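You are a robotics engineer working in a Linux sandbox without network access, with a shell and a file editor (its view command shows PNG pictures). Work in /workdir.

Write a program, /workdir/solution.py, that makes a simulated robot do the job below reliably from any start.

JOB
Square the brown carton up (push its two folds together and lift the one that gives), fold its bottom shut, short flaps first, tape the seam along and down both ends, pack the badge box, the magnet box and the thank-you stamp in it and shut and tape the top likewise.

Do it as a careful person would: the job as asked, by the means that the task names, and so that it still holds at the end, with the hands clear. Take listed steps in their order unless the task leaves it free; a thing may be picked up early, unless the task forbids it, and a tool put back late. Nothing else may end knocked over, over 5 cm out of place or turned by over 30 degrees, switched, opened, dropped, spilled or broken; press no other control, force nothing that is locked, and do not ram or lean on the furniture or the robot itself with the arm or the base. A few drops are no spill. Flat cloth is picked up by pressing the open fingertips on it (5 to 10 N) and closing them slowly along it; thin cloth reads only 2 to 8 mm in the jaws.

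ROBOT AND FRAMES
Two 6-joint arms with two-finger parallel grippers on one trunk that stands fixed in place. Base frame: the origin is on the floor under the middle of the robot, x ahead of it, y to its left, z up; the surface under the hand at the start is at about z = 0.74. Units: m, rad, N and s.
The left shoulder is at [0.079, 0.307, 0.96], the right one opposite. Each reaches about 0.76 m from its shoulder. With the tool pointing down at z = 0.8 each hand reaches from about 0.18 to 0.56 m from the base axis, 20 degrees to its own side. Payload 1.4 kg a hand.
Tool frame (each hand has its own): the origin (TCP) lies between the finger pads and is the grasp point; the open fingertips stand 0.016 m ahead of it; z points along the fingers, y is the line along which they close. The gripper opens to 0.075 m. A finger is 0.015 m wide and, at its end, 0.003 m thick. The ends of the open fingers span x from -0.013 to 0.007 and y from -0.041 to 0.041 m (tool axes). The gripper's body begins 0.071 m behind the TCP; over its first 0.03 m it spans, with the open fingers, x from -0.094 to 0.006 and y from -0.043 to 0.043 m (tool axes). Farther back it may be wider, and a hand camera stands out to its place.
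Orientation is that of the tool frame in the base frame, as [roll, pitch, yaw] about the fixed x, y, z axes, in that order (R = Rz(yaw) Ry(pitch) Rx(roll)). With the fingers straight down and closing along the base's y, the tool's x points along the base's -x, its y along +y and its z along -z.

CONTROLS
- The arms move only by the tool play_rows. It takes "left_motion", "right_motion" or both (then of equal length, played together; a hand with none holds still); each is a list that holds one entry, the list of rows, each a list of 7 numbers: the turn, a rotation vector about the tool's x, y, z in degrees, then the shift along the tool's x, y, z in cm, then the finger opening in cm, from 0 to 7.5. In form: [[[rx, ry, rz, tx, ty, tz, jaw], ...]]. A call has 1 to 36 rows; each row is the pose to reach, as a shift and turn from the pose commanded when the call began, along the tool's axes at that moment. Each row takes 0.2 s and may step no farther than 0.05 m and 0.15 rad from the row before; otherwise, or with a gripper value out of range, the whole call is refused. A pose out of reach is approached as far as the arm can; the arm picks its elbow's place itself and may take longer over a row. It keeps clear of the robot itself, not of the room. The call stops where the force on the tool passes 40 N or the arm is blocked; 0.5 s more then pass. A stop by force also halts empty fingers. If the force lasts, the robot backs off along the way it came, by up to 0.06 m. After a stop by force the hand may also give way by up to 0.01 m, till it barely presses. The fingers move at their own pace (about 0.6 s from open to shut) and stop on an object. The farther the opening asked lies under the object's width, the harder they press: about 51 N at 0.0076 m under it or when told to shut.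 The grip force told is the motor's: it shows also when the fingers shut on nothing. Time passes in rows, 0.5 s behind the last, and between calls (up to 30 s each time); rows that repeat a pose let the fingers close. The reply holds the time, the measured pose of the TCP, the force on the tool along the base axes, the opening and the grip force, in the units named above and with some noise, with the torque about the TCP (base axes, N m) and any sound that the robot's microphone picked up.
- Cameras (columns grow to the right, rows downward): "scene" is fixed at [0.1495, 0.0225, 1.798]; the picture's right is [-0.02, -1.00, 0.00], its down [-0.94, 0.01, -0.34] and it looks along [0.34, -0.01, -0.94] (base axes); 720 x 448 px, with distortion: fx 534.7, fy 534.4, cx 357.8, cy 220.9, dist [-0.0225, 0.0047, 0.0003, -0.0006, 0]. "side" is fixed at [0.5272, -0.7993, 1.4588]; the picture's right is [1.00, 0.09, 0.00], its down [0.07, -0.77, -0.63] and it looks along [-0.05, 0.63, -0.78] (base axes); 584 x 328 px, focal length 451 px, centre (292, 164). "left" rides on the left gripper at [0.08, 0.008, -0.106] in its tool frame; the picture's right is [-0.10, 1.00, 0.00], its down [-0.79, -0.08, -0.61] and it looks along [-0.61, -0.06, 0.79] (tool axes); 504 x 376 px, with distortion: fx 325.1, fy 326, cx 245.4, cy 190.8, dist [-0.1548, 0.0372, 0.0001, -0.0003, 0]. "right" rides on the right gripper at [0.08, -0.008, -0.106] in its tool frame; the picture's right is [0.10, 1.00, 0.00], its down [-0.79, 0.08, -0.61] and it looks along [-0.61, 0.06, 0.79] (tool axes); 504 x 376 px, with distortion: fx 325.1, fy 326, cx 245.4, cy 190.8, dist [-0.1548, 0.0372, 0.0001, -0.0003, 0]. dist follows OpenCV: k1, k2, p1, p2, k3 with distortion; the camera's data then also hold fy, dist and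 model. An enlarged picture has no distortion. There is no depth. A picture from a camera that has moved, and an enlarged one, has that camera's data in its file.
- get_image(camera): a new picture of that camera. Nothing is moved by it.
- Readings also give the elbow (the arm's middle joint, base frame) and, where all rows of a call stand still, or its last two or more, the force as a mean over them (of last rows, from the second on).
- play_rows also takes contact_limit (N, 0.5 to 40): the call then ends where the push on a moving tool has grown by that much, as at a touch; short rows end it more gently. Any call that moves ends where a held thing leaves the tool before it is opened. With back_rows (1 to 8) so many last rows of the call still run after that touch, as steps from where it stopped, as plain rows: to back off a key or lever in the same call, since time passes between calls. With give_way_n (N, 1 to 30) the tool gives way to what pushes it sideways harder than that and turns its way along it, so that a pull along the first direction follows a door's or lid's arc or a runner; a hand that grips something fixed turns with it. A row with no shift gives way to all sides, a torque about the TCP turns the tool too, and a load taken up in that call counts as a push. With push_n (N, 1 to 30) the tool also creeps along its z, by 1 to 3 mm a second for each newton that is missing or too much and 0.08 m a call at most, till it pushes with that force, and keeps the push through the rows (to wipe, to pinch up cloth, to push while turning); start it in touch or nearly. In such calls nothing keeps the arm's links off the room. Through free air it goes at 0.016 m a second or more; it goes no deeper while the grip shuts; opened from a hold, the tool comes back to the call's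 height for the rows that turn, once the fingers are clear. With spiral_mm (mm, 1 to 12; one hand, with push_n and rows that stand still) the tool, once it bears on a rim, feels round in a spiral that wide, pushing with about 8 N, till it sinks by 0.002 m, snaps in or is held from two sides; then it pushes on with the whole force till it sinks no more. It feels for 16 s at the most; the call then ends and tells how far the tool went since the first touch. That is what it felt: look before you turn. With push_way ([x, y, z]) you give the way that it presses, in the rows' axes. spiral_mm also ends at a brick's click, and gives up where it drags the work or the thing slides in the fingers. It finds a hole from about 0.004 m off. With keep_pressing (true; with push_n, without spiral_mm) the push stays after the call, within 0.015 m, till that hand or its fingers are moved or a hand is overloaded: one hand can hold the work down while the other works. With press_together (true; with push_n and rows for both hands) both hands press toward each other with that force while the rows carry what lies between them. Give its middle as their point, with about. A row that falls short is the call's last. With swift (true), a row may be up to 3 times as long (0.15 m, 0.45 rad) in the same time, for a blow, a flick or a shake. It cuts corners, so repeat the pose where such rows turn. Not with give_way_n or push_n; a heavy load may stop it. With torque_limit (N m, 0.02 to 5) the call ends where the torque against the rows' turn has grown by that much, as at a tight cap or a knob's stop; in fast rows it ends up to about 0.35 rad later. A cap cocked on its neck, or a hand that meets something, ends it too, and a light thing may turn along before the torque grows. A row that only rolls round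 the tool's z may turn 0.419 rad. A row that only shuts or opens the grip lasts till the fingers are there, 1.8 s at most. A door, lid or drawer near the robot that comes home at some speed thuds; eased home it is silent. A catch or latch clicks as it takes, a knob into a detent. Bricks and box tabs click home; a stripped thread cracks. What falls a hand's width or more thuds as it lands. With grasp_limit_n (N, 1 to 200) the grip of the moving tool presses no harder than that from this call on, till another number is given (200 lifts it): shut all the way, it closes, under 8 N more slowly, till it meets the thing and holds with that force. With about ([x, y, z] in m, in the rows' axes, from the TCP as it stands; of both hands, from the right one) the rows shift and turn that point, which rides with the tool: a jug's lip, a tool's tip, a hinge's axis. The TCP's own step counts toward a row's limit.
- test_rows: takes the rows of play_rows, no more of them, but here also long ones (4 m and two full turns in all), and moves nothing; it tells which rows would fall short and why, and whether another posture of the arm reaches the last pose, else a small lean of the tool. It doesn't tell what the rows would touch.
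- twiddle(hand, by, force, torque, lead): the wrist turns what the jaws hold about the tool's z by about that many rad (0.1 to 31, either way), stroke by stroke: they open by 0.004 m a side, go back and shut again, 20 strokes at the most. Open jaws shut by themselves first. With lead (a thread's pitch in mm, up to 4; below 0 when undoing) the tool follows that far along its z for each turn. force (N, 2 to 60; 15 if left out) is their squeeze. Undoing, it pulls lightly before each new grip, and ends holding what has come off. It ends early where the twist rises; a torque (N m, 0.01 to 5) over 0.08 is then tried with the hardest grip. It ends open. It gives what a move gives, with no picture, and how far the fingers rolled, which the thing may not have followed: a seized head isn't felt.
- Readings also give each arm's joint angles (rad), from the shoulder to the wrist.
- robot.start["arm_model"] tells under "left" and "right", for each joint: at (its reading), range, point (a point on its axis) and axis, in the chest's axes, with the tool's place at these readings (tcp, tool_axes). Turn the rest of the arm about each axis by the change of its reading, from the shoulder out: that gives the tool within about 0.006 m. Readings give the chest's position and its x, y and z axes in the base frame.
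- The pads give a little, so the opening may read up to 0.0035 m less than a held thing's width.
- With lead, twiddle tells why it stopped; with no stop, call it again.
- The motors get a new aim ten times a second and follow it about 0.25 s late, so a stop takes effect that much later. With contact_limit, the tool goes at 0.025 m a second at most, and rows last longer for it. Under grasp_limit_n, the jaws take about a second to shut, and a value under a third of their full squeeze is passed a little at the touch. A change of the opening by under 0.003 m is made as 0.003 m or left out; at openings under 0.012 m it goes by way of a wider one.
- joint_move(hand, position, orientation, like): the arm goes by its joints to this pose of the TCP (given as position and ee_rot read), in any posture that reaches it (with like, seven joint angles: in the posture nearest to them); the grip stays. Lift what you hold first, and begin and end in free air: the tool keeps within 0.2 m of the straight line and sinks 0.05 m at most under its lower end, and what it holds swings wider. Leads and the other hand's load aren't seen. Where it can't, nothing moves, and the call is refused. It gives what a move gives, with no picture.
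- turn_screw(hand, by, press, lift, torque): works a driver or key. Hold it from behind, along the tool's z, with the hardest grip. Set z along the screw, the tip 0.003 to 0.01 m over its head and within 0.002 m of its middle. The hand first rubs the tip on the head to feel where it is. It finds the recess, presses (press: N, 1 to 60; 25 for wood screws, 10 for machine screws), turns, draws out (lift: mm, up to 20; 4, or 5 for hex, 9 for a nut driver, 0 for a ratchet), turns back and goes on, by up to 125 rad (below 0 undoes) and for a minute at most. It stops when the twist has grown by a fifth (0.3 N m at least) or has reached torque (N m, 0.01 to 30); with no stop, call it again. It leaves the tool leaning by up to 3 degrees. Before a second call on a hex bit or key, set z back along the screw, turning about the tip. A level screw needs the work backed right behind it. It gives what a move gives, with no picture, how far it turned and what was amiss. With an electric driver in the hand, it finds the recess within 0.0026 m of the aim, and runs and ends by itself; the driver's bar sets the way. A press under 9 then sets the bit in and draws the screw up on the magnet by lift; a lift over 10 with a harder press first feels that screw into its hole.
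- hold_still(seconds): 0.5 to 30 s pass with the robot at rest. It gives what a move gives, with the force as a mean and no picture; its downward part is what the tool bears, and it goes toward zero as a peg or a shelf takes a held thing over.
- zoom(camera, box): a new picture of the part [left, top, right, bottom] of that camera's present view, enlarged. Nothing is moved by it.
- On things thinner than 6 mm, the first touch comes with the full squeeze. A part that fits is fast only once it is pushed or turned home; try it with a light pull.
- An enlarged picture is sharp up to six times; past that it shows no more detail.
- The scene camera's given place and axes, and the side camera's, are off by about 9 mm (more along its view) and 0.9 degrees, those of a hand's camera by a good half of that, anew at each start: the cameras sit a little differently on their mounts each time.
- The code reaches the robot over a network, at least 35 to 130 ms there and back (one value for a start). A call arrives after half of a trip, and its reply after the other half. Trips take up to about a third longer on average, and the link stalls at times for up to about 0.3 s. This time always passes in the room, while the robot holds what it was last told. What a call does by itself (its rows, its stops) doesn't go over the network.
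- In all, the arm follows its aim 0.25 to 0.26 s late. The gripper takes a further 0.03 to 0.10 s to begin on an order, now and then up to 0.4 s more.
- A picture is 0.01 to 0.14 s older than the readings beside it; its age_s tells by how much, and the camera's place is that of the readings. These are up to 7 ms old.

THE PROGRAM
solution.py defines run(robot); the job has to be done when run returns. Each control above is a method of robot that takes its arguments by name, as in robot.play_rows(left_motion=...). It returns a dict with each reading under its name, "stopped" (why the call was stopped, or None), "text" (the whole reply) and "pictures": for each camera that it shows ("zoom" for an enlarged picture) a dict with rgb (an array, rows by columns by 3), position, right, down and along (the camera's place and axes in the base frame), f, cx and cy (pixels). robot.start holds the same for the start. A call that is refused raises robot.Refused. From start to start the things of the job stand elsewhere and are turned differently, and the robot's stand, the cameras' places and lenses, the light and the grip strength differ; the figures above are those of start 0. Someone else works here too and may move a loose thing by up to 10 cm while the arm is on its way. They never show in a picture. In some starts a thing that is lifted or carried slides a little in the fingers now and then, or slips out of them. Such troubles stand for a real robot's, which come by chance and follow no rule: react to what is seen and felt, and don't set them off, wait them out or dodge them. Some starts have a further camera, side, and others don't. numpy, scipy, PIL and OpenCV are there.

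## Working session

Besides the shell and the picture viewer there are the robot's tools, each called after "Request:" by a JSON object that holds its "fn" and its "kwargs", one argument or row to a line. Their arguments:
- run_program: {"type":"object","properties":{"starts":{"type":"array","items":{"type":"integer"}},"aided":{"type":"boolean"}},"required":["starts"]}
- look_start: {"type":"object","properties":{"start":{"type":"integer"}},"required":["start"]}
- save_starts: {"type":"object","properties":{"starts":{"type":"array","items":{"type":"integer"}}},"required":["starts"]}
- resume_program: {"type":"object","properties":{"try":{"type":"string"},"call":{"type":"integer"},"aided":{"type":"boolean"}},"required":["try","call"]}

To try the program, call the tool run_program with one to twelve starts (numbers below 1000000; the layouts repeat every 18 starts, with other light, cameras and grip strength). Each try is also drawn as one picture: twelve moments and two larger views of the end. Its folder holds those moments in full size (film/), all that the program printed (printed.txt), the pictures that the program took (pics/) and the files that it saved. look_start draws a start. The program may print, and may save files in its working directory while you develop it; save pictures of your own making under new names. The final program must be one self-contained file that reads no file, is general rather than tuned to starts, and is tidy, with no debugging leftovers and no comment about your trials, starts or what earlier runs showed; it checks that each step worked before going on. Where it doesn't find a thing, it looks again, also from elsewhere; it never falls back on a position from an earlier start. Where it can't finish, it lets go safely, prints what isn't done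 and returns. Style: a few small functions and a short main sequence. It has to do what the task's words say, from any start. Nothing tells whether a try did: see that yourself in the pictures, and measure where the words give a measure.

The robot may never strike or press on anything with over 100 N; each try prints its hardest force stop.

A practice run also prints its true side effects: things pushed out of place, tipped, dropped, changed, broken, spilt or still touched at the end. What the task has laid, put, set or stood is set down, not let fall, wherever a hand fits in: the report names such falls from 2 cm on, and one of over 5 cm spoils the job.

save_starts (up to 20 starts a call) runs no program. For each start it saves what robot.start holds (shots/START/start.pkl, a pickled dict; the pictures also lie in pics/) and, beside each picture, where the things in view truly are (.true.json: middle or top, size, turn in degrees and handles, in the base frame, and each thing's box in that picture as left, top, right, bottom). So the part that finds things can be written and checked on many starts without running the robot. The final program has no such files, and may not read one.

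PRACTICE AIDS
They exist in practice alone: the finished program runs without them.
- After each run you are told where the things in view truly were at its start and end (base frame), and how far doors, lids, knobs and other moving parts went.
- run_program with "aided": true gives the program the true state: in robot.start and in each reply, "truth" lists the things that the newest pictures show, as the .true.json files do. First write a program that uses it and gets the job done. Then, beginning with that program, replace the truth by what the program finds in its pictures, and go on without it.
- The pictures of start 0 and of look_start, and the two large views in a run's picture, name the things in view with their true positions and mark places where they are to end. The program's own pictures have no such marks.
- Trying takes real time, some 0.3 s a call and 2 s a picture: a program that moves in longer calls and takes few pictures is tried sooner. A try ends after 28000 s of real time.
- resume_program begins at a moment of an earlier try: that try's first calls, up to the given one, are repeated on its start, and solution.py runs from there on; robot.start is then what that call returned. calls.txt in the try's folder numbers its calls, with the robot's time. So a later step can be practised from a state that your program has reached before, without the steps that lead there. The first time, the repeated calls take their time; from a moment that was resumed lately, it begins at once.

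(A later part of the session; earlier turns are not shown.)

View /workdir/runs/133_start94/film.png

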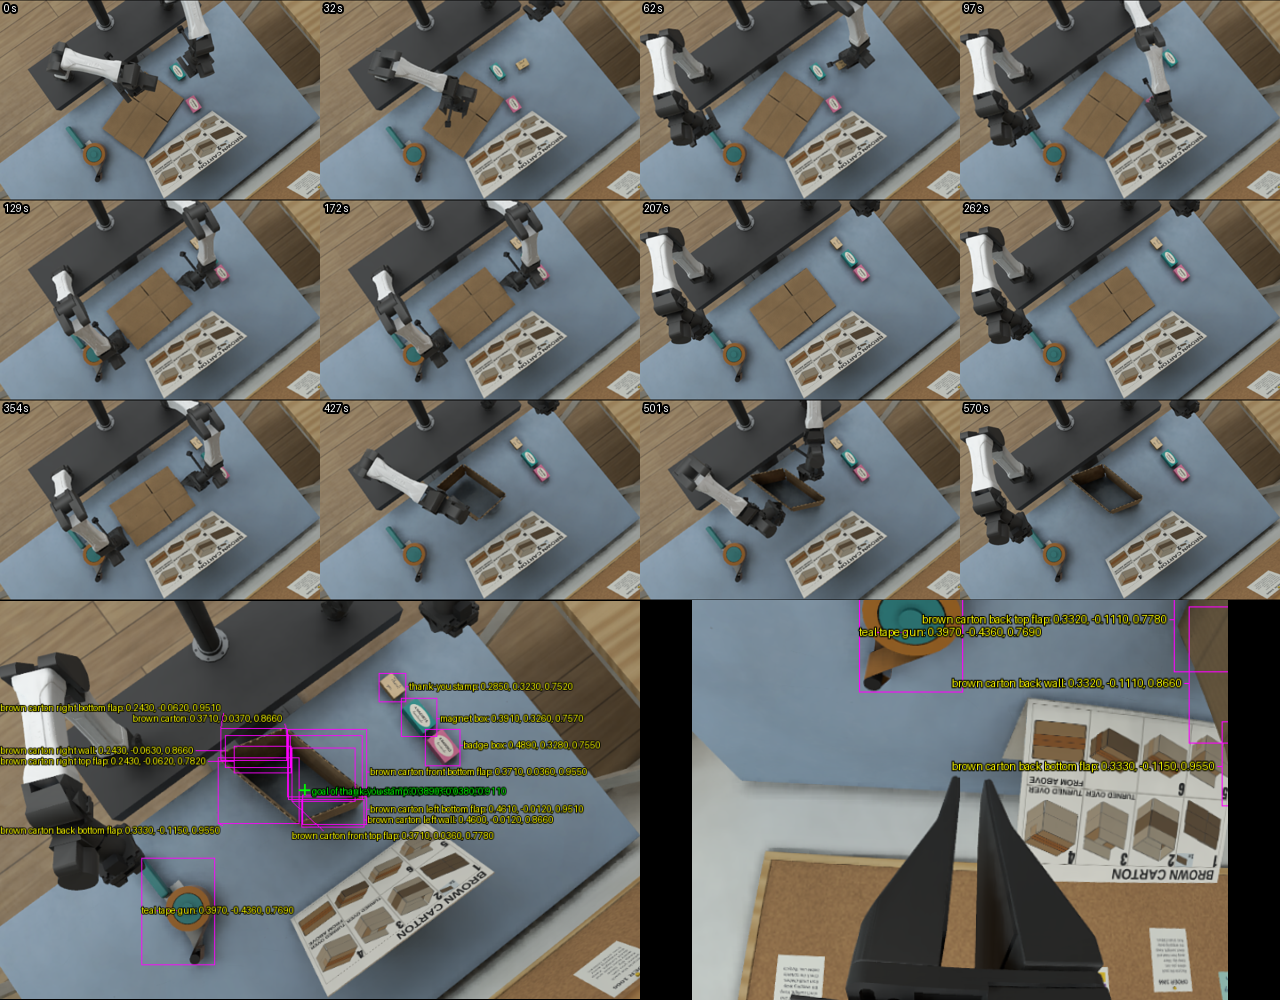

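```bash
cd /workdir && grep -n "span\|TROUBLE\|lying\|==\|flat \[" runs/133_start94/log.txt | cut -c1-160 | sed -n 14,200p; grep -n "^#2[6-9][0-9]\|^#3[0-2][0-9]\|^  " runs/133_start94/log.txt | awk -F: '$1>300' | cut -d: -f2- | cut -c1-180 | head -120
```

```text
139:  TROUBLE square the folds did not give
147:#128 pic scene find_lying
148:  lying [403.1 -73.5   1.5   5.5] 0.99 [0.34, 0.55, 0.58, 0.99, 0.99] true 
151:  flat [402.8 -73.8   1.4] err [0 -1] 0.1
158:  span 0.37282538424917155
161:  span 24 0.37242565099009045 0.3730547860010134
163:  span 0.3730250932297538
166:  span 28 0.3724394865787182 0.3733066218842304
168:  span 0.3731607834854637
171:  span 30 0.3725160713938536 0.37374068236883395
173:  TROUBLE square the folds did not give
181:#152 pic scene find_lying
182:  lying [408.1 -61.    0.1   5.3] 1.0 [0.35, 0.53, 0.55, 1.0, 1.0] true 
185:  flat [408.  -61.4   0.1] err [0 -1] 0.1
193:  flat [393.7 -71.5  -0.6] err [0 0] 0.0
200:  span 0.3731800433005264
203:  span 24 0.3729290707472343 0.3740269526626897
205:  span 0.37380664678147346
208:  span 28 0.37328021072647494 0.37434698677486306
210:  span 0.37374444317665595
213:  span 30 0.3733920534398148 0.37420826905241117
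215:  TROUBLE square the folds did not give
223:#183 pic scene find_lying
224:  lying [398.1 -59.3  -1.6   5. ] 0.99 [0.58, 0.6, 0.62, 0.98, 0.99] true 
227:  flat [397.8 -59.7  -1.7] err [0 -1] 0.2
234:  span 0.37319694940258163
237:  span 24 0.3731649399076014 0.3741427427936073
239:  span 0.3737664233489175
242:  span 28 0.3732535978823303 0.373824500695519
244:  span 0.3735626729298146
247:  span 30 0.37348577386229104 0.3745633184578004
249:  TROUBLE square the folds did not give
257:#207 pic scene find_lying
258:  lying [401.3 -48.   -3.1   4.6] 1.0 [0.56, 0.59, 0.62, 0.99, 1.0] true 
261:  flat [401.  -48.3  -3.2] err [0 -1] 0.2
269:  flat [393.4 -68.4  -0.6] err [0 -1] 0.1
276:  span 0.37300687053767795
279:  span 24 0.37289248517635126 0.37386435669390067
281:  span 0.3738355420018227
284:  span 28 0.37332124243766424 0.3745300666505991
286:  span 0.3739064303353694
289:  span 30 0.37333101328381113 0.374449148476617
291:  TROUBLE square the folds did not give
299:#238 pic scene find_lying
300:  lying [397.9 -56.1  -1.9   5.5] 1.0 [0.34, 0.61, 0.63, 1.0, 1.0] true 
303:  flat [397.6 -56.4  -2. ] err [0 -1] 0.1
310:  span 0.3732622557967185
313:  span 24 0.37317063171369924 0.37385739243163607
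315:  span 0.37380743565395946
318:  span 28 0.3732327849522024 0.37426263760157563
320:  span 0.37377173555367593
323:  span 30 0.3734988774367861 0.3510418865085455
329:#259 pic scene find_lying
330:  lying [409.    7.1  -4.4  90.3] 0.65 [0.04, 0.04, 0.58, 0.62, 0.63, 0.65] true C[408 17 818] el0 az86 W83 B-1/0/1/0 T0/0/1/0
331:== stand #259 409s C[408 17 818] el0 az86 W83 B-1/0/1/0 T0/0/1/0
345:== fold_short_flaps #270 435s C[366 -23 866] el-90 az17 W80 B-1/0/1/-5 T0/0/1/0
354:  TROUBLE fold_short_flaps the carton is not between the hands
371:  TROUBLE fold_short_flaps the carton is not between the hands
387:  TROUBLE fold_short_flaps the carton is not between the hands
403:  TROUBLE fold_short_flaps the carton is not between the hands
419:  TROUBLE fold_short_flaps the carton is not between the hands
436:  TROUBLE fold_short_flaps the carton is not between the hands
452:  TROUBLE fold_short_flaps the carton is not between the hands
460:== FAILED fold_short_flaps
  flat [397.6 -56.4  -2. ] err [0 -1] 0.1
  level [-0.002 -0.002]
  span 0.3732622557967185
  span 24 0.37317063171369924 0.37385739243163607
  span 0.37380743565395946
  span 28 0.3732327849522024 0.37426263760157563
  span 0.37377173555367593
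  span 30 0.3734988774367861 0.3510418865085455
  lying [409.    7.1  -4.4  90.3] 0.65 [0.04, 0.04, 0.58, 0.62, 0.63, 0.65] true C[408 17 818] el0 az86 W83 B-1/0/1/0 T0/0/1/0
#260 pic scene find_stance
  stance [(4.38, array([ 0.41 ,  0.007, -0.076,  1.576]), 0.68, 0.74), (1.66, array([ 0.425,  0.021, -0.08 ,  1.573]), 0.25, 0.73)]
#261 414s tip_up |r[273 4 1028] e[-3 2 -4]1d F[0 1 1] g75 C[408 17 818] el0 az86 W83 B-1/0/1/0 T0/0/1/0
#262 417s tip_up |r[323 17 910] e[0 -3 -3]1d F[0 -3 1] g75 C[408 17 818] el0 az86 W83 B-1/0/1/0 T0/0/1/0
#263 418s tip_up |r[327 22 920] e[4 3 6]2d F[0 -2 1] g3 C[418 21 820] el-3 az84 W80 B-1/0/1/-22 T0/0/3/0
#264 423s tip_up |r[331 -55 1021] e[-60 60 40]55d F[-2 -2 -3] g3 q[54 5 89 57 109 -12] dq[29 -2 -4 6 27 -26] sent[54 6 87 58 108 -11] C[312 -39 895] el-60 az59 W78 B-1/0/1/-7 T0/0/
#265 427s tip_up |r[386 -116 976] e[-1 -3 -4]1d F[2 1 1] g3 C[363 -30 880] el-87 az17 W78 B-1/0/1/-9 T0/0/1/0
#266 430s tip_up |r[384 -100 965] e[-1 4 5]2d F[-1 0 2] g3 C[366 -23 866] el-90 az17 W80 B-1/0/1/-2 T0/0/1/0
#267 431s tip_up |r[386 -104 960] e[1 0 1]0d F[-3 -1 -1] g30 C[366 -23 866] el-90 az17 W80 B-1/0/1/-5 T0/0/1/0
#268 432s tip_up |r[389 -102 1010] e[3 1 0]1d F[-2 -3 -3] g30 C[366 -23 866] el-90 az17 W80 B-1/0/1/-5 T0/0/1/0
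#269 435s rest C[366 -23 866] el-90 az17 W80 B-1/0/1/-5 T0/0/1/0
#270 pic scene find_stance
  stance [(1.66, array([0.354, 0.003, 0.211, 1.54 ]), 0.23, 0.64), (3.25, array([ 0.368, -0.026,  0.292,  1.399]), 0.61, 0.75)]
#271 pic scene find_box
  box [367 -26] [17 80 -2 0 1 1 0] 0.71 0.88 true C[366 -23 866] el-90 az17 W80 B-1/0/1/-5 T0/0/1/0
  flaps [ 0.  0.  2. -6.]
#272 438s carry |l[316 123 917] e[-7 4 -9]3d F[0 0 1] g0 |r[397 -173 914] e[-13 -3 -13]3d F[-2 0 0] g0 C[366 -23 866] el-90 az17 W80 B-1/0/1/-5 T0/0/1/0
#273 440s carry |l[340 60 882] e[-2 1 -5]1d F[-1 2 0] g0 |r[391 -110 884] e[-2 1 -2]0d F[2 0 -1] g0 C[366 -23 866] el-90 az17 W80 B-1/0/1/-5 T0/0/1/0
#274 441s carry |l[343 59 887] e[1 0 0]0d F[1 1 -2] g0 |r[393 -111 885] e[0 -1 -1]0d F[1 0 -1] g0 C[366 -23 866] el-90 az17 W80 B-1/0/1/-5 T0/0/1/0
#275 443s carry |l[348 43 890] e[4 -8 3]2d F[-3 4 0] g0 |r[383 -95 889] e[-7 8 3]2d F[3 -3 0] g0 C[374 -21 866] el-90 az30 W56 B-1/0/1/-5 T0/0/1/0
#276 444s carry |l[335 42 893] e[3 -7 6]3d F[1 -1 -1] g0 |r[381 -108 889] e[-1 5 3]2d F[2 1 -1] g0 C[374 -27 866] el-90 az19 W62 B-1/0/1/-5 T0/0/1/0
  TROUBLE fold_short_flaps the carton is not between the hands
#277 446s let_go |l[334 44 892] e[2 -6 5]2d F[1 -2 0] g10 |r[381 -109 889] e[-1 5 2]2d F[1 0 -1] g0 C[374 -27 866] el-90 az19 W62 B-1/0/1/-5 T0/0/1/0
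#278 447s let_go |l[333 44 891] e[1 -5 4]2d F[2 -1 -1] g10 |r[378 -110 888] e[-3 4 2]2d F[-2 1 -1] g10 C[374 -27 866] el-90 az19 W62 B-1/0/1/-5 T0/0/1/0
#279 449s withdraw |l[332 44 891] e[-1 0 0]0d F[2 -2 0] g10 |r[377 -108 888] e[-1 2 -1]0d F[-3 0 0] g10 C[374 -27 866] el-90 az19 W62 B-1/0/1/-5 T0/0/1/0
#280 450s withdraw |l[323 54 926] e[-1 0 0]0d F[0 0 -2] g10 |r[373 -122 921] e[-2 1 -2]1d F[0 1 -1] g10 C[374 -27 866] el-90 az19 W62 B-1/0/1/-5 T0/0/1/0
#281 452s withdraw |l[323 54 987] e[0 0 1]1d F[0 0 -1] g10 |r[374 -124 982] e[-2 0 -1]0d F[0 0 -2] g10 C[374 -27 866] el-90 az19 W62 B-1/0/1/-5 T0/0/1/0
#282 453s back_off |r[373 -124 982] e[-3 0 -1]1d F[0 1 -2] g10 C[374 -27 866] el-90 az19 W62 B-1/0/1/-5 T0/0/1/0
#283 454s back_off C[374 -27 866] el-90 az19 W62 B-1/0/1/-5 T0/0/1/0
#284 pic scene find_box
  box [395 -19] [19 83 -5 1 -3 37 2] 0.38 0.82 true C[374 -27 866] el-90 az19 W62 B-1/0/1/-5 T0/0/1/0
  flaps [ 0.  0. 11. -3.]
#285 457s carry |l[339 127 917] e[-8 3 -9]3d F[-1 -1 1] g0 |r[440 -162 921] e[-4 -1 -5]2d F[-2 1 -1] g0 C[374 -27 866] el-90 az19 W62 B-1/0/1/-5 T0/0/1/0
#286 459s carry |l[364 66 882] e[-3 1 -4]1d F[-2 1 0] g0 |r[423 -102 883] e[-1 0 -4]1d F[3 1 1] g0 C[374 -27 866] el-90 az19 W62 B-1/0/1/-5 T0/0/1/0
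#287 460s carry |l[366 66 885] e[-1 0 -2]0d F[1 1 -1] g0 |r[424 -104 884] e[1 -2 -2]0d F[3 1 0] g0 C[374 -27 866] el-90 az19 W62 B-1/0/1/-5 T0/0/1/0
#288 461s carry |l[368 66 886] e[1 1 -1]0d F[-1 -1 -2] g0 |r[423 -102 888] e[-1 0 1]0d F[4 0 0] g0 C[374 -27 866] el-90 az19 W62 B-1/0/1/-5 T0/0/1/0
#289 463s carry |l[377 42 899] e[7 -15 11]4d F[-3 3 -1] g0 |r[409 -80 894] e[-11 15 7]4d F[4 -2 -1] g0 C[374 -27 866] el-90 az23 W49 B-1/0/1/-5 T0/0/1/0
#290 465s carry |l[333 42 892] e[1 -7 5]3d F[2 -2 0] g0 |r[380 -111 891] e[-2 3 4]1d F[0 0 0] g0 C[344 -38 866] el-90 az13 W62 B-1/0/1/-5 T0/0/1/0
  TROUBLE fold_short_flaps the carton is not between the hands
#291 466s let_go |l[332 43 891] e[0 -6 4]2d F[2 -2 0] g10 |r[380 -111 891] e[-2 2 4]1d F[0 1 0] g0 C[344 -38 866] el-90 az13 W62 B-1/0/1/-5 T0/0/1/0
#292 467s let_go |l[332 43 891] e[0 -6 4]2d F[1 -1 0] g10 |r[380 -111 891] e[-2 2 4]1d F[1 0 0] g10 C[344 -38 866] el-90 az13 W62 B-1/0/1/-5 T0/0/1/0
#293 469s withdraw |l[331 42 891] e[-1 -1 0]1d F[2 -1 0] g10 |r[380 -110 891] e[-1 1 1]0d F[0 0 -2] g10 C[344 -38 866] el-90 az13 W62 B-1/0/1/-5 T0/0/1/0
#294 470s withdraw |l[322 53 925] e[0 0 0]0d F[0 0 -1] g10 |r[376 -125 923] e[-2 0 -3]0d F[0 2 -2] g10 C[344 -38 866] el-90 az13 W62 B-1/0/1/-5 T0/0/1/0
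#295 472s withdraw |l[323 53 985] e[1 0 2]1d F[0 0 -2] g10 |r[377 -124 982] e[0 1 -1]0d F[0 0 -2] g10 C[344 -38 866] el-90 az13 W62 B-1/0/1/-5 T0/0/1/0
#296 473s back_off |r[377 -125 983] e[-1 0 0]0d F[0 0 -2] g10 C[344 -38 866] el-90 az13 W62 B-1/0/1/-5 T0/0/1/0
#297 474s back_off C[344 -38 866] el-90 az13 W62 B-1/0/1/-5 T0/0/1/0
#298 pic scene find_box
  box [361 -32] [13 79 -3 7 -2 34 3] 0.6 0.83 true C[344 -38 866] el-90 az13 W62 B-1/0/1/-5 T0/0/1/0
  flaps [ 0.  0. 11. -1.]
#299 477s carry |l[321 120 919] e[-7 5 -7]3d F[0 0 1] g0 |r[392 -180 922] e[-3 -1 -5]2d F[-1 0 1] g0 C[344 -38 866] el-90 az13 W62 B-1/0/1/-5 T0/0/1/0
#300 479s carry |l[339 56 881] e[-3 1 -5]1d F[-2 2 -1] g0 |r[380 -118 885] e[-1 0 -1]0d F[3 1 0] g0 C[344 -38 866] el-90 az13 W62 B-1/0/1/-5 T0/0/1/0
#301 480s carry |l[341 55 885] e[-1 0 -2]0d F[0 0 -1] g0 |r[381 -118 885] e[0 0 -1]0d F[3 0 0] g0 C[344 -38 866] el-90 az13 W62 B-1/0/1/-5 T0/0/1/0
#302 482s carry |l[350 31 900] e[7 -15 13]4d F[-2 3 0] g0 |r[370 -97 891] e[-9 13 4]4d F[3 -1 -1] g0 C[346 -37 866] el-90 az17 W50 B-1/0/1/-5 T0/0/1/0
#303 483s carry |l[334 42 894] e[2 -7 7]3d F[2 -2 0] g0 |r[376 -110 887] e[-5 3 0]2d F[-4 0 -1] g0 C[342 -37 866] el-90 az13 W62 B-1/0/1/-5 T0/0/1/0
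  TROUBLE fold_short_flaps the carton is not between the hands
#304 485s let_go |l[332 43 892] e[0 -6 5]2d F[1 -1 0] g10 |r[377 -110 887] e[-5 3 0]2d F[-2 0 -1] g0 C[342 -37 866] el-90 az13 W62 B-1/0/1/-5 T0/0/1/0
#305 486s let_go |l[332 43 892] e[0 -6 5]2d F[2 -2 0] g10 |r[377 -110 887] e[-5 3 1]2d F[-3 0 -1] g10 C[342 -37 866] el-90 az13 W62 B-1/0/1/-5 T0/0/1/0
#306 488s withdraw |l[331 42 892] e[0 -1 1]0d F[2 -2 -1] g10 |r[376 -110 886] e[-1 0 -1]0d F[-1 0 0] g10 C[342 -37 866] el-90 az13 W62 B-1/0/1/-5 T0/0/1/0
#307 489s withdraw |l[321 53 927] e[-1 0 1]0d F[-1 -1 -1] g10 |r[373 -124 919] e[-1 0 -2]0d F[0 0 -2] g10 C[342 -37 866] el-90 az13 W62 B-1/0/1/-5 T0/0/1/0
#308 490s withdraw |l[322 53 990] e[0 0 2]1d F[-1 -1 -2] g10 |r[373 -124 982] e[-1 0 -1]0d F[-1 1 -1] g10 C[342 -37 866] el-90 az13 W62 B-1/0/1/-5 T0/0/1/0
#309 492s back_off |r[372 -124 982] e[-2 0 -1]1d F[1 0 0] g10 C[342 -37 866] el-90 az13 W62 B-1/0/1/-5 T0/0/1/0
#310 493s back_off C[342 -37 866] el-90 az13 W62 B-1/0/1/-5 T0/0/1/0
#311 pic scene find_box
  box [361 -31] [12 79 -3 7 -2 34 3] 0.59 0.83 true C[342 -37 866] el-90 az13 W62 B-1/0/1/-5 T0/0/1/0
  flaps [ 0.  0. 11. -1.]
#312 496s carry |l[324 115 921] e[-4 -1 -5]1d F[1 1 1] g0 |r[390 -178 922] e[-3 0 -4]1d F[-1 0 0] g0 C[342 -37 866] el-90 az13 W62 B-1/0/1/-5 T0/0/1/0
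#313 498s carry |l[338 55 882] e[-3 0 -4]1d F[-2 2 1] g0 |r[378 -119 884] e[-2 -1 -3]0d F[2 0 0] g0 C[342 -37 866] el-90 az13 W62 B-1/0/1/-5 T0/0/1/0
#314 499s carry |l[342 56 886] e[1 1 -1]0d F[0 1 -1] g0 |r[379 -118 885] e[0 -1 -1]0d F[0 -1 -1] g0 C[342 -37 866] el-90 az13 W62 B-1/0/1/-5 T0/0/1/0
#315 501s carry |l[350 31 900] e[6 -15 13]4d F[-3 2 0] g0 |r[369 -95 893] e[-8 14 6]4d F[3 -2 0] g0 C[344 -36 866] el-90 az17 W49 B-1/0/1/-5 T0/0/1/0
#316 502s carry |l[332 42 893] e[0 -7 6]3d F[2 -1 0] g0 |r[377 -109 888] e[-4 4 2]2d F[-3 0 0] g0 C[338 -38 866] el-90 az12 W63 B-1/0/1/-5 T0/0/1/0
  TROUBLE fold_short_flaps the carton is not between the hands
#317 504s let_go |l[330 44 891] e[-2 -5 4]2d F[2 -1 0] g10 |r[377 -110 888] e[-4 4 2]2d F[-4 0 -1] g0 C[338 -38 866] el-90 az12 W63 B-1/0/1/-5 T0/0/1/0
#318 505s let_go |l[330 44 891] e[-2 -5 4]2d F[2 -2 0] g10 |r[378 -110 889] e[-4 4 2]2d F[-2 -1 0] g10 C[338 -37 866] el-90 az12 W63 B-1/0/1/-5 T0/0/1/0
#319 507s withdraw |l[329 43 891] e[-1 -1 0]0d F[2 -1 -1] g10 |r[376 -109 887] e[-1 0 -1]0d F[-3 0 -1] g10 C[338 -37 866] el-90 az12 W63 B-1/0/1/-5 T0/0/1/0
#320 508s withdraw |l[320 54 925] e[-1 0 0]0d F[0 -1 -1] g10 |r[374 -124 922] e[-1 0 -1]1d F[0 1 -2] g10 C[338 -37 866] el-90 az12 W63 B-1/0/1/-5 T0/0/1/0
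#321 510s withdraw |l[320 54 986] e[0 0 1]1d F[0 -1 -2] g10 |r[375 -124 982] e[0 0 -1]0d F[0 1 -2] g10 C[338 -37 866] el-90 az12 W63 B-1/0/1/-5 T0/0/1/0
#322 511s back_off |r[374 -124 982] e[-1 0 0]0d F[0 1 -1] g10 C[338 -37 866] el-90 az12 W63 B-1/0/1/-5 T0/0/1/0
#323 512s back_off C[338 -37 866] el-90 az12 W63 B-1/0/1/-5 T0/0/1/0
#324 pic scene find_box
  box [357 -31] [12 81 -3 8 -1 34 3] 0.61 0.86 true C[338 -37 866] el-90 az12 W63 B-1/0/1/-5 T0/0/1/0
  flaps [ 0.  0.  6. -1.]
#325 515s carry |l[317 120 916] e[-8 4 -10]3d F[0 1 1] g0 |r[384 -182 920] e[-4 -3 -6]2d F[1 -2 1] g0 C[338 -37 866] el-90 az12 W63 B-1/0/1/-5 T0/0/1/0
#326 517s carry |l[336 56 883] e[-2 1 -3]1d F[-2 1 0] g0 |r[375 -118 885] e[0 0 -1]0d F[2 -1 0] g0 C[338 -37 866] el-90 az12 W63 B-1/0/1/-5 T0/0/1/0
#327 518s carry |l[339 56 886] e[0 1 -1]0d F[0 1 -1] g0 |r[375 -118 885] e[0 -1 -2]0d F[3 0 0] g0 C[338 -37 866] el-90 az12 W63 B-1/0/1/-5 T0/0/1/0
#328 520s carry |l[346 32 898] e[5 -15 11]4d F[-2 3 0] g0 |r[364 -97 890] e[-9 13 3]4d F[3 -1 -1] g0 C[340 -37 866] el-90 az17 W51 B-1/0/1/-5 T0/0/1/0
#329 521s carry |l[334 41 893] e[2 -8 6]3d F[2 -2 -1] g0 |r[378 -111 886] e[-3 3 -1]2d F[-3 0 0] g0 C[343 -38 866] el-90 az13 W62 B-1/0/1/-5 T0/0/1/0
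  TROUBLE fold_short_flaps the carton is not between the hands
  box [360 -32] [13 79 -3 7 -2 34 3] 0.61 0.85 true C[343 -38 866] el-90 az13 W62 B-1/0/1/-5 T0/0/1/0
  flaps [ 0.  0. 11. -1.]
  TROUBLE fold_short_flaps the carton is not between the hands
  box [353 -31] [14 79 -3 7 0 35 2] 0.61 0.86 true C[336 -38 866] el-90 az14 W62 B-1/0/1/-5 T0/0/1/0
  flaps [ 0.  0. 11. -1.]
  TROUBLE fold_short_flaps the carton is not between the hands
```

```bash
cd /workdir && cat src/6_stand* src/7_fold*
```

```text
# ---- standing the carton up and moving it

WORK_PLACES = {False: np.array([0.357, -0.032, 17 * DEG]), True: np.array([0.385, -0.04, 19.5 * DEG])}
SAG = 12 * DEG
SQUEEZE = 6


class Box:
    """The standing carton: the middle of its rim, and its directions along and across the seam."""

    def __init__(self, place, rim):
        self.place, self.short_flaps, self.long_flaps = place, (95, 95), (90, 90)
        self.c, self.u, self.v = np.array([place[0], place[1], rim]), heading(place[2]), heading(place[2] + np.pi / 2)

    def at(self, u, v, z):
        return self.c + u * self.u + v * self.v + z * Z


def rim_height(upright):
    return TABLE + LONG_WALL + (CARD if upright else FLAP + 0.0005)


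def standing_carton(upright, usual=STRAIGHT):
    """The carton on its closed bottom, or else on its top flaps, which may sway."""
    def shape(x, y, yaw, corner=90 * DEG, sway=0.0, *flaps):
        height = rim_height(upright) - LONG_WALL / 2 - (not upright) * FLAP * (1 - np.cos(sway))
        return carton(np.array([x, y, height]), turn(yaw * Z), corner,
                      np.full(4, 90 * DEG) if upright else (0, 0, sway, -sway), flaps or usual)
    return shape


def flap_angle(view, box, out, usual, start=-1.0, least=0.095):
    """A flap's angle, going by the dashes of corrugation on its edge; usual if it lies too flat to show them."""
    along, hinge, half, most = (box.u, WIDTH / 2, 0.1, 80) if abs(out @ box.v) > 0.5 else (box.v, LENGTH / 2, 0.068, 59)
    angles, steps = np.arange(-25, most)[:, None, None] * DEG, np.arange(start * half, half, 0.001)[:, None]
    pixels = view.project(box.c + steps * along + (hinge - FLAP * np.sin(angles)) * out + FLAP * np.cos(angles) * Z)
    light, card = np.log(sample(view.light, pixels) + 1), cv2.blur(sample(view.mask('brown'), pixels), (19, 1)) > 0.5
    dashes = np.median(cv2.dilate(card * np.abs(light - cv2.blur(light, (19, 1))), np.ones((5, 1))), 1)
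    return angles.flat[dashes.argmax()] / DEG if dashes.max() > least else usual


def find_box(rig):
    """Measures the standing carton, and how far its upper flaps are bent in."""
    (x, y, yaw), shape = rig.places['carton'], standing_carton(rig.upright)
    rig.rest()
    view = rig.overview(np.array([x, y, TABLE + 0.1]), 0.55)
    evidence, fits = view.mask('brown') - view.mask('table'), []
    for long_flaps in (0, 0), (0, 45), (45, 0), (45, 45), (90, 90):
        rest = np.radians([90, 0, rig.short_flaps, rig.short_flaps, *long_flaps])
        place = search(view, lambda *place: shape(*place, *rest), 'brown', np.array([x, y]), 0.13,
                       yaw + np.arange(-32, 33, 4) * DEG)[1]
        fits.append(fit([view], shape, 'brown', np.r_[place, rest], [0.02, 0.02, 0.1, 0.1, 0.05, 0.1, 0.1, 0.25, 0.25]))
    found = max(fits, key=lambda found: (paint(evidence.shape, view.project(shape(*found.x))) * evidence).sum())
    note('box', found.x, found.seen, found.matched)  #dev
    check(found.seen > 0.25 and found.matched > 0.6, 'the carton does not stand as it should')
    rig.places['carton'] = found.x[:3]
    box = Box(found.x[:3], rim_height(rig.upright))
    box.short_flaps = [flap_angle(view, box, side * box.u, rig.short_flaps, least=0.15) for side in (1, -1)]
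    box.long_flaps = [flap_angle(view, box, side * box.v, max(fitted / DEG, 45))
                      for side, fitted in zip((1, -1), found.x[7:])]
    note('flaps', np.round(box.short_flaps + box.long_flaps))  #dev
    return box


def follow_box(rig, box):
    """Measures the shut carton again while the hands are on it; None if it is not about there."""
    view, guess = rig.overview(box.c, 0.5), np.r_[box.c[:2], box.place[2], 90 * DEG, 0, SHUT]
    found = fit([view], standing_carton(rig.upright), 'brown', guess,
                [0.015, 0.012, 0.04, 0.03, 0.1] + [0.01] * 4, (0.035, 0.025, 0.015, 0.008, 0.004, 0.003))
    note('box', found.x, found.seen, found.matched)  #dev
    if found.seen < 0.22 or found.matched < 0.55:
        return None
    box = Box(found.x[:3], box.c[2])
    check(all(flap_angle(view, box, side * box.v, 90, 0, 0.18) == 90 for side in (1, -1)), 'a long flap is not shut')
    return box


def tip_up(rig, place):
    """Tips the carton up onto its top flaps by a bottom flap, and turns it lengthwise."""
    arm, goal = rig.right, WORK_PLACES[False]
    held = np.array([-LONG_WALL / 2 - 0.058, 0, (WIDTH + CARD) / 2])
    foot = np.array([LONG_WALL / 2 + FLAP, 0, -WIDTH / 2 - CARD])
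    start = on_table(place) + turn(place[2] * Z) @ held

    def standing(sag=0.0, lift=0.0):
        R = turn(goal[2] * Z) @ turn(sag * X)
        hinge = Box(goal, rim_height(False)).at(0, -(WIDTH + CARD) / 2, lift)
        return Aim(hinge + 0.058 * R[:, 2], R @ frame(lean(X, 22), Y))

    def tipped(share):
        yaw, pitch = place[2] + (goal[2] - 90 * DEG - place[2]) * share ** 1.5, (28 + 62 * share) * DEG
        height = (turn(pitch * Y) @ (held - foot))[2] + min(0.022, 0.1 * share)
        return Aim(on_table(start + (standing(SAG).p - start) * [share ** 2, share, 0], height),
                   turn(yaw * Z) @ turn((pitch + SAG * share) * Y) @ frame(heading(22 * DEG), -Z))

    pinch = Aim(on_table(start, 0.18) + 0.008 * heading(place[2]), tipped(0).R, OPEN)
    before = pinch._replace(p=pinch.p - 0.055 * pinch.R[:, 2] * [1, 1, 0])
    rig.travel({arm: before._replace(p=before.p + 0.12 * Z)})
    rig.go(arm, before, pinch, step=0.02)
    rig.grip([arm], 0)
    check(arm.gap > 0.001, 'the flap is not in the fingers')
    rig.go(arm, *map(tipped, np.linspace(0, 1, 13)[1:]), standing(SAG, 0.022), step=0.015, swing=0.07, hold=0)
    rig.go(arm, standing(SAG, 0.004), standing(), step=0.006, swing=0.05)
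    rig.grip([arm], 0.03)
    rig.shift({arm: 0.05 * Z})


def find_stance(rig, *guesses):
    """Which of several shapes, each about at a place, the carton has; and its x, y and yaw then."""
    rig.rest()
    view, fits = rig.overview(on_table(rig.places['carton'], 0.1), 0.65), []
    for which, (shape, near) in enumerate(guesses):
        score, place = search(view, shape, 'brown', near[:2], 0.16, near[2] + np.arange(-40, 41, 4) * DEG)
        found = fit([view], shape, 'brown', np.r_[place, 90 * DEG], [0.02, 0.02, 0.1, 0.1])
        fits.append((2 * score + found.seen, which, found))
    _, which, found = max(fits)
    note('stance', [(round(s, 2), f.x.round(3), round(f.seen, 2), round(f.matched, 2)) for s, _, f in fits])  #dev
    check(found.seen > 0.3 and found.matched > 0.5, 'the carton does not stand as it should')
    rig.places['carton'] = found.x[:3]
    return which, found.x[:3]


def stand(rig):
    """Stands the carton bottom up."""
    for _ in range(3):
        stands, place = find_stance(rig, (lambda x, y, yaw, corner=90 * DEG: lying_carton(x, y, yaw, corner),
                                          rig.places['carton']), (standing_carton(False), WORK_PLACES[False]))
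        if stands:
            return
        tip_up(rig, place)
    raise Trouble('the carton does not stay on end')


def on_walls(rig, pose, force=0.0, gap=0.0, up=0.0):
    """Both hands on the long walls; pose gives the x, y, yaw and height of the point between them, and their lean."""
    v, leg = heading(pose[2] + np.pi / 2), {}
    for arm in rig.arms:
        side = arm.side * v
        point = on_table(pose, pose[3] + up) + (WIDTH / 2 + CARD + 0.002 + gap) * side
        leg[arm] = touch(point, turn(-pose[4] * DEG * v) @ frame(lean(-side, 36), v), -force * side, 0)
    return leg


def ahead_of(place, by):
    return place + np.r_[by * heading(place[2])[:2], 0]


def carry(rig, poses):
    """Squeezes the long walls between the sides of the shut fingertips, about which the carton can swing."""
    hands, first, last = partial(on_walls, rig), poses[0], poses[-1]
    rig.travel(hands(first, 0, 0.07, 0.04))
    rig.move([hands(first, 0, 0.03), hands(first, 0, 0.008)], step=0.02)
    rig.settle(rig.arms)
    rig.move([hands(first, 2), hands(first, SQUEEZE)], rows=3)
    try:
        check(abs(rig.span() - WIDTH - 0.01) < 0.014, 'the carton is not between the hands')
        rig.move([hands(pose, SQUEEZE) for pose in poses[1:]], step=0.008, swing=0.07, hold=2)
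    finally:
        rig.move([hands(last, 2), hands(last, 0, 0.005)], rows=2, hold=0)
    rig.move([hands(last, 0, 0.03), hands(last, 0, 0.07, 0.04)], hold=0)


def slide(rig, start, goal, choice=0):
    """Slides the standing carton, holding it wherever along its walls suits both arms."""
    def ease(way):
        legs = on_walls(rig, way[0], 0, 0.07, 0.04), on_walls(rig, way[0]), on_walls(rig, way[-1])
        return min(0.2, *(arm.ease([leg[arm]]) + grace for leg, grace in zip(legs, (0.3, 0, 0.3)) for arm in rig.arms))

    height = rim_height(rig.upright) - TABLE - 0.03
    ways = [[(*ahead_of(place, by), height, forwards) for place in np.linspace(start, goal, 3)]
            for by, forwards in ((0, 25), (-0.03, 35), (0.03, 15), (0.04, 35), (-0.06, 35), (0.06, 10))]
    carry(rig, sorted(ways, key=ease, reverse=True)[choice])
    rig.places['carton'] = goal


def bring_to_work_place(rig):
    """Slides the standing carton to where both arms can work on it."""
    goal, misses = WORK_PLACES[rig.upright], 0
    for left in range(4, -1, -1):
        box = find_box(rig)
        if (np.abs(box.place - goal) < np.array([0.008, 0.01, 2.5 * DEG]) * (1 + 0.5 * (left < 3))).all():
            return box
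        check(left, 'the carton could not be brought to its place')
        try:
            slide(rig, box.place, goal, misses)
        except OutOfReach:
            misses += 1
            rig.withdraw()


# ---- folding the flaps

def fold_short_flaps(rig):
    """Bends both short flaps in and pinches them against their walls, so that they stay down."""
    box = bring_to_work_place(rig)

    def hands(inward, height, torque=0.0, jaw=0.07):
        """The inner fingertips, so far in from the short walls and above the rim."""
        tip, leg = np.interp(height, [-0.026, 0.055, 0.095], [24, 35, 47]), {}
        touching = np.arctan2(inward, height) / DEG > box.short_flaps
        for arm, touches in zip(rig.arms, touching):
            out, side = arm.side * box.u, arm.side * box.v
            point = box.c + (LENGTH / 2 + jaw / 2 - inward) * out + (height - 0.003) * Z + 0.002 * side
            push = -torque / (inward ** 2 + height ** 2) * (touching.all() * height * out + touches * inward * Z)
            leg[arm] = touch(point, frame(lean(-side, tip), cross(side, Z)), push, jaw)
        return leg

    rig.travel(hands(-0.025, 0.095, jaw=0.055))
    rig.move([hands(-0.025, 0.055, jaw=0.055)])
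    rig.short_flaps = 95
    rig.move([hands(-0.003, 0.055, jaw=0.055), hands(0.02, 0.052, 0.24, 0.055), hands(0.035, 0.04, 0.33),
              hands(0.04, 0.02, 0.33), hands(0.04, 0, 0.33), hands(0.036, -0.026, 0.33),
              hands(0.044, -0.026, 0.17, 0.055)], step=0.01)
    check(all(arm.point()[2] < box.c[2] - 0.018 for arm in rig.arms), 'a short flap does not go down')
    for jaw in (0.013, 0.055) * 2:
        with suppress(Trouble):
            rig.grip(rig.arms, jaw, rows=4)
    rig.move([hands(0.036, 0.03, jaw=0.055), hands(0.02, 0.095, jaw=0.055)], hold=0)
    check(min(find_box(rig).short_flaps) > 60, 'a short flap does not stay down')


def crease_long_flap(rig, box, arm, other):
    """Presses a long flap flat with one hand, while the other backs the opposite wall; returns the angle reached."""
    side, edge = arm.side * box.v, TIP - 0.009 * X
    hinge, brace = box.c + WIDTH / 2 * side, box.c - (WIDTH / 2 + CARD) * side - 0.01 * Z
    angle, torque, reach = 0, 0.35, 0.061

    def normal(angle):
        return side * np.cos(angle * DEG) + Z * np.sin(angle * DEG)

    def hands(angle, torque=0.0, off=0.0, up=0.0):
        push = -torque / 0.058 * normal(np.interp(angle, [12, 60, 92], [0, 42, 88]))
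        point = hinge + reach * normal(angle + 90) + (0.005 + off) * normal(angle) + up * Z
        return {arm: touch(point, frame(lean(-side, 18) + 0.3 * box.u, cross(side, Z)), push, 0, edge),
                other: touch(brace - off * side + up * Z, frame(lean(side, 50), cross(Z, side)), -(push @ side) * side,
                             OPEN, edge)}

    rig.travel(hands(0, 0, 0.035, 0.04))
    rig.move([hands(0, 0, 0.025), hands(0, 0, 0.008)], step=0.02, hold=0)
    for _ in range(20):
        goal, before = min(max(angle, 0) + 12, 92), angle
        rig.move([hands(goal, torque)], step=0.008, rows=2)
        lever = arm.point(edge) - hinge - (other.point(edge) - brace) @ side * side
        radius = np.hypot(lever @ side, lever[2])
        angle = (np.arctan2(-lever @ side, lever[2]) + 0.005 / radius) / DEG
        note('long', round(goal), round(torque, 2), round(1000 * reach), round(angle), round(1000 * radius))  #dev
        if angle > 88 or angle < before + 1.5 and torque > (0.6 if angle > 80 else 0.89):
            break
        torque = np.clip(torque + 0.015 * (goal - angle) + 0.05 * (goal == 92), 0.3, 0.9)
        reach = np.clip(reach + 0.8 * (0.06 - radius), 0.055, 0.085)
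    reach = 0.061
    rig.move([hands(min(angle, 70), 0.2, 0.002), hands(min(angle, 45), 0, 0.006), hands(min(angle, 25), 0, 0.025)],
             step=0.02, hold=0)
    return angle


def fold_long_flaps(rig):
    """Creases both long flaps, so that they stay bent in far enough for one hand to press them shut."""
    for left in range(4, -1, -1):
        box = bring_to_work_place(rig)
        if min(box.long_flaps) > 34:
            return
        check(left, 'a long flap does not stay bent')
        reached = crease_long_flap(rig, box, *(rig.arms if box.long_flaps[0] <= 34 else rig.arms[::-1]))
        if reached < 40 and max(box.long_flaps) < 20:
            fold_short_flaps(rig)  # One of them is in the long flap's way.
```

```bash
cd /workdir && for f in runs/1[0-3][0-9]_*/log.txt; do a=$(grep -m1 "^== stand" $f | grep -o "W[0-9]*"); b=$(grep -m1 "^== fold_short_flaps " $f | grep -o "W[0-9]*"); c=$(grep -m1 "^== fold_long_flaps " $f | grep -o "W[0-9]*"); l=$(grep "^  lying" $f | awk '{gsub(/[\[\]]/," "); printf "%s/", $5; for(i=1;i<=NF;i++) if($i ~ /^W[0-9]/) printf "%s", $i; printf " "}'); s=$(grep "^  span [0-9][0-9] " $f | awk '{printf "%s ", $2}'); [ -n "$a" ] && echo "$(dirname $f | cut -d/ -f2) $a $b $c | $l | $s"; done | cut -c1-170 | tail -70
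```

```text
105_start18 W90 W88 W87 | 2.3/ 74.4/W73 90.3/W90  | 18 
105_start19 W90 W89 W87 | 2.5/ 73.6/W73 89.6/W90  | 18 
105_start20 W90 W88 W87 | 2.6/W2 73.2/W72 90.4/W90  | 18 
105_start21 W89 W87 W87 | 2.1/ 70.4/W70 89.4/W89  | 18 
105_start22 W89 W88 W88 | 2.3/ 2.3/ 83.3/W83 89.3/W89  | 18 23 28 18 23 28 
105_start23 W90 W88 W87 | 2.2/W2 76.7/W75 99.8/W90  | 18 
107_start24 W90 W88 W87 | 2.3/ 3.3/ 72.1/W72 89.7/W90  | 18 
107_start25 W90 W88 W87 | 2.1/W2 84.7/W84 90.1/W90  | 18 23 28 
107_start26 W90 W88 W88 | 2.7/W2 73.5/W73 91./W90  | 18 
107_start27 W90 W88 W87 | 2.2/ 72.2/W72 89.5/W90  | 18 
107_start28 W90 W88 W87 | 2.2/ 74.5/W73 90.8/W90  | 18 
107_start29 W84 W85 W87 | 2.3/ 85.3/W84  | 18 23 28 
107_start30 W90 W88 W87 | 2.1/W2 2.4/W2 72.5/W72 90.3/W90  | 18 
107_start31 W89 W87 W87 | 2.7/ 82.3/W83 88.1/W89  | 18 23 28 
107_start32 W89 W87 W87 | 2.7/W2 70.1/W70 89.1/W89  | 18 
107_start33 W90 W87 W87 | 4.7/ 69.7/W72 88.7/W90  | 18 
107_start34 W89 W88 W87 | 2.7/W2 72.6/W72 88.6/W89  | 18 
107_start35 W90 W89 W88 | 2.5/ 71.1/W70 89.8/W90  | 18 
109_start36 W90 W86 W87 | 2.4/W2 60.9/W71 88.6/W90  | 18 
109_start37 W90 W88 W87 | 3.1/ 73.7/W73 88.6/W90  | 18 
109_start38 W90 W88 W87 | 4.7/ 70.7/W71 89./W90  | 18 
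109_start39 W90 W88 W91 | 2.2/ 2.3/ 78.6/W78 91.6/W90  | 18 23 28 18 23 
109_start40 W90 W89 W87 | 2.7/ 72.3/W71 88./W90  | 18 
109_start41 W76 W80 W87 | 2.6/ 91.6/W76  | 18 
109_start42 W92 W90 W87 | 2.6/W2 76.4/W75 80.8/W90 79.4/W92 91.4/W92  | 18 
109_start43 W90 W88 W87 | 2.4/W2 72.5/W72 90.8/W90  | 18 
109_start44 W90 W91 W87 | 2.2/W2 74.1/W74 90.2/W90  | 18 
109_start45 W90 W88 W87 | 2.4/ 1.5/ 75.8/W74 91.2/W90  | 18 
109_start46 W89 W86 W87 | 2.4/W2 83.4/W83 89.4/W89  | 18 23 
109_start47 W89 W87 W87 | 2.2/ 83.8/W84 89.5/W89  | 18 23 
115_start51 W90 W87 W90 | 2.8/W2 76./W75 90.6/W90  | 18 
115_start55 W90 W90 W87 | 2.7/W2 74.6/W74 90.2/W90  | 18 
115_start59 W90 W87 W89 | 2.2/W2 75.3/W74 94.5/W90  | 18 
120_start51 W90 W88 W90 | 2.8/W2 76.9/W76 90.3/W90  | 18 
120_start55 W90 W90 W87 | 2.6/W2 3.1/W2 72.4/W72 90./W90  | 18 
120_start59 W90 W86 W87 | 2.2/W2 72.3/W71 95.3/W90  | 18 23 
120_start60 W90 W88 W88 | 2.3/ 2.3/ 2.2/ 72.7/W72 90.7/W90  | 18 
120_start61 W89 W87 W87 | 2.5/W2 83.1/W83 97.6/W89  | 18 23 28 
120_start62 W90 W89 W88 | 2.6/W2 72.4/W72 89.9/W90  | 18 
120_start64 W90 W88 W87 | 2.4/ 73.4/W73 90.1/W90  | 18 
120_start65 W89 W88 W87 | 2.4/ 83.8/W83 90.4/W89  | 18 23 
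121_start49 W89   | 2.2/W2 83.1/W83 87.8/W89  | 18 23 28 
121_start55 W90   | 2.6/W2 73.4/W73 90./W90  | 18 23 
121_start59 W89   | 2.2/W2 83.2/W82 92.1/W89  | 18 23 
121_start60 W89   | 2.3/ 84.9/W84 90.4/W89  | 18 23 
121_start61 W83   | 2.6/W2 99./W83  | 18 23 28 
121_start63 W89   | 2.1/ 84.3/W83 90.2/W89  | 18 23 28 
121_start64 W89   | 2.5/ 7.6/ 83.5/W83 89.5/W89  | 18 23 28 18 
121_start65 W89   | 2.3/ 84.3/W83 96.6/W89  | 18 23 28 
126_start66 W90 W88 W87 | 2.6/ 73./W72 90.5/W90  | 24 
126_start67 W90 W91 W87 | 2.1/ 2.2/ 70.6/W70 90.3/W90  | 24 29 24 
126_start68 W90 W89 W87 | 2.2/ 68.8/W68 89.8/W90  | 24 
126_start69 W92 W89 W87 | 2.3/W2 76.8/W76 82.9/W90 81.9/W91 80.9/W92  | 24 
126_start70 W89 W88 W87 | 2.5/ 79.5/W83 88.3/W89  | 24 29 
126_start71 W91 W89 W87 | 2.2/ 82./W83 74./W89 90.3/W91  | 24 
126_start72 W90 W87 W87 | 2.3/ 71.1/W70 90.8/W90  | 24 
126_start73 W90 W88 W88 | 2.1/ 73.8/W73 88.6/W90  | 24 
126_start74 W90 W87 W87 | 2.4/W2 72./W70 90.8/W90  | 24 
126_start75 W89 W87 W87 | 2.1/ 73./W72 90.7/W89  | 24 
126_start76 W89 W87 W87 | 2.4/ 2.6/ 83.4/W83 88.9/W89  | 24 29 24 
126_start77 W90 W88 W88 | 2.2/W2 73.5/W73 89.4/W90  | 24 
128_start84 W90 W89 W89 | 2.2/ 71.6/W71 90.6/W90  | 24 
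128_start85 W90 W87 W87 | 2.2/W2 70.9/W70 90.3/W90  | 24 
133_start100 W89 W86 W87 | 2.5/W2 83.1/W83 88.4/W89  | 24 
133_start101 W89 W87 W87 | 3./W2 4.5/W2 83.1/W83 88.2/W89  | 24 28 30 24 28 30 
133_start94 W83 W80  | 3.6/ 5.5/ 5.3/ 5./ 4.6/ 5.5/ 90.3/W83  | 24 28 30 24 28 30 24 28 30 24 28 30 24 28 30 24 28 30 
133_start99 W89 W87 W87 | 2.5/W2 82.2/W83 90.5/W89  | 24 
```

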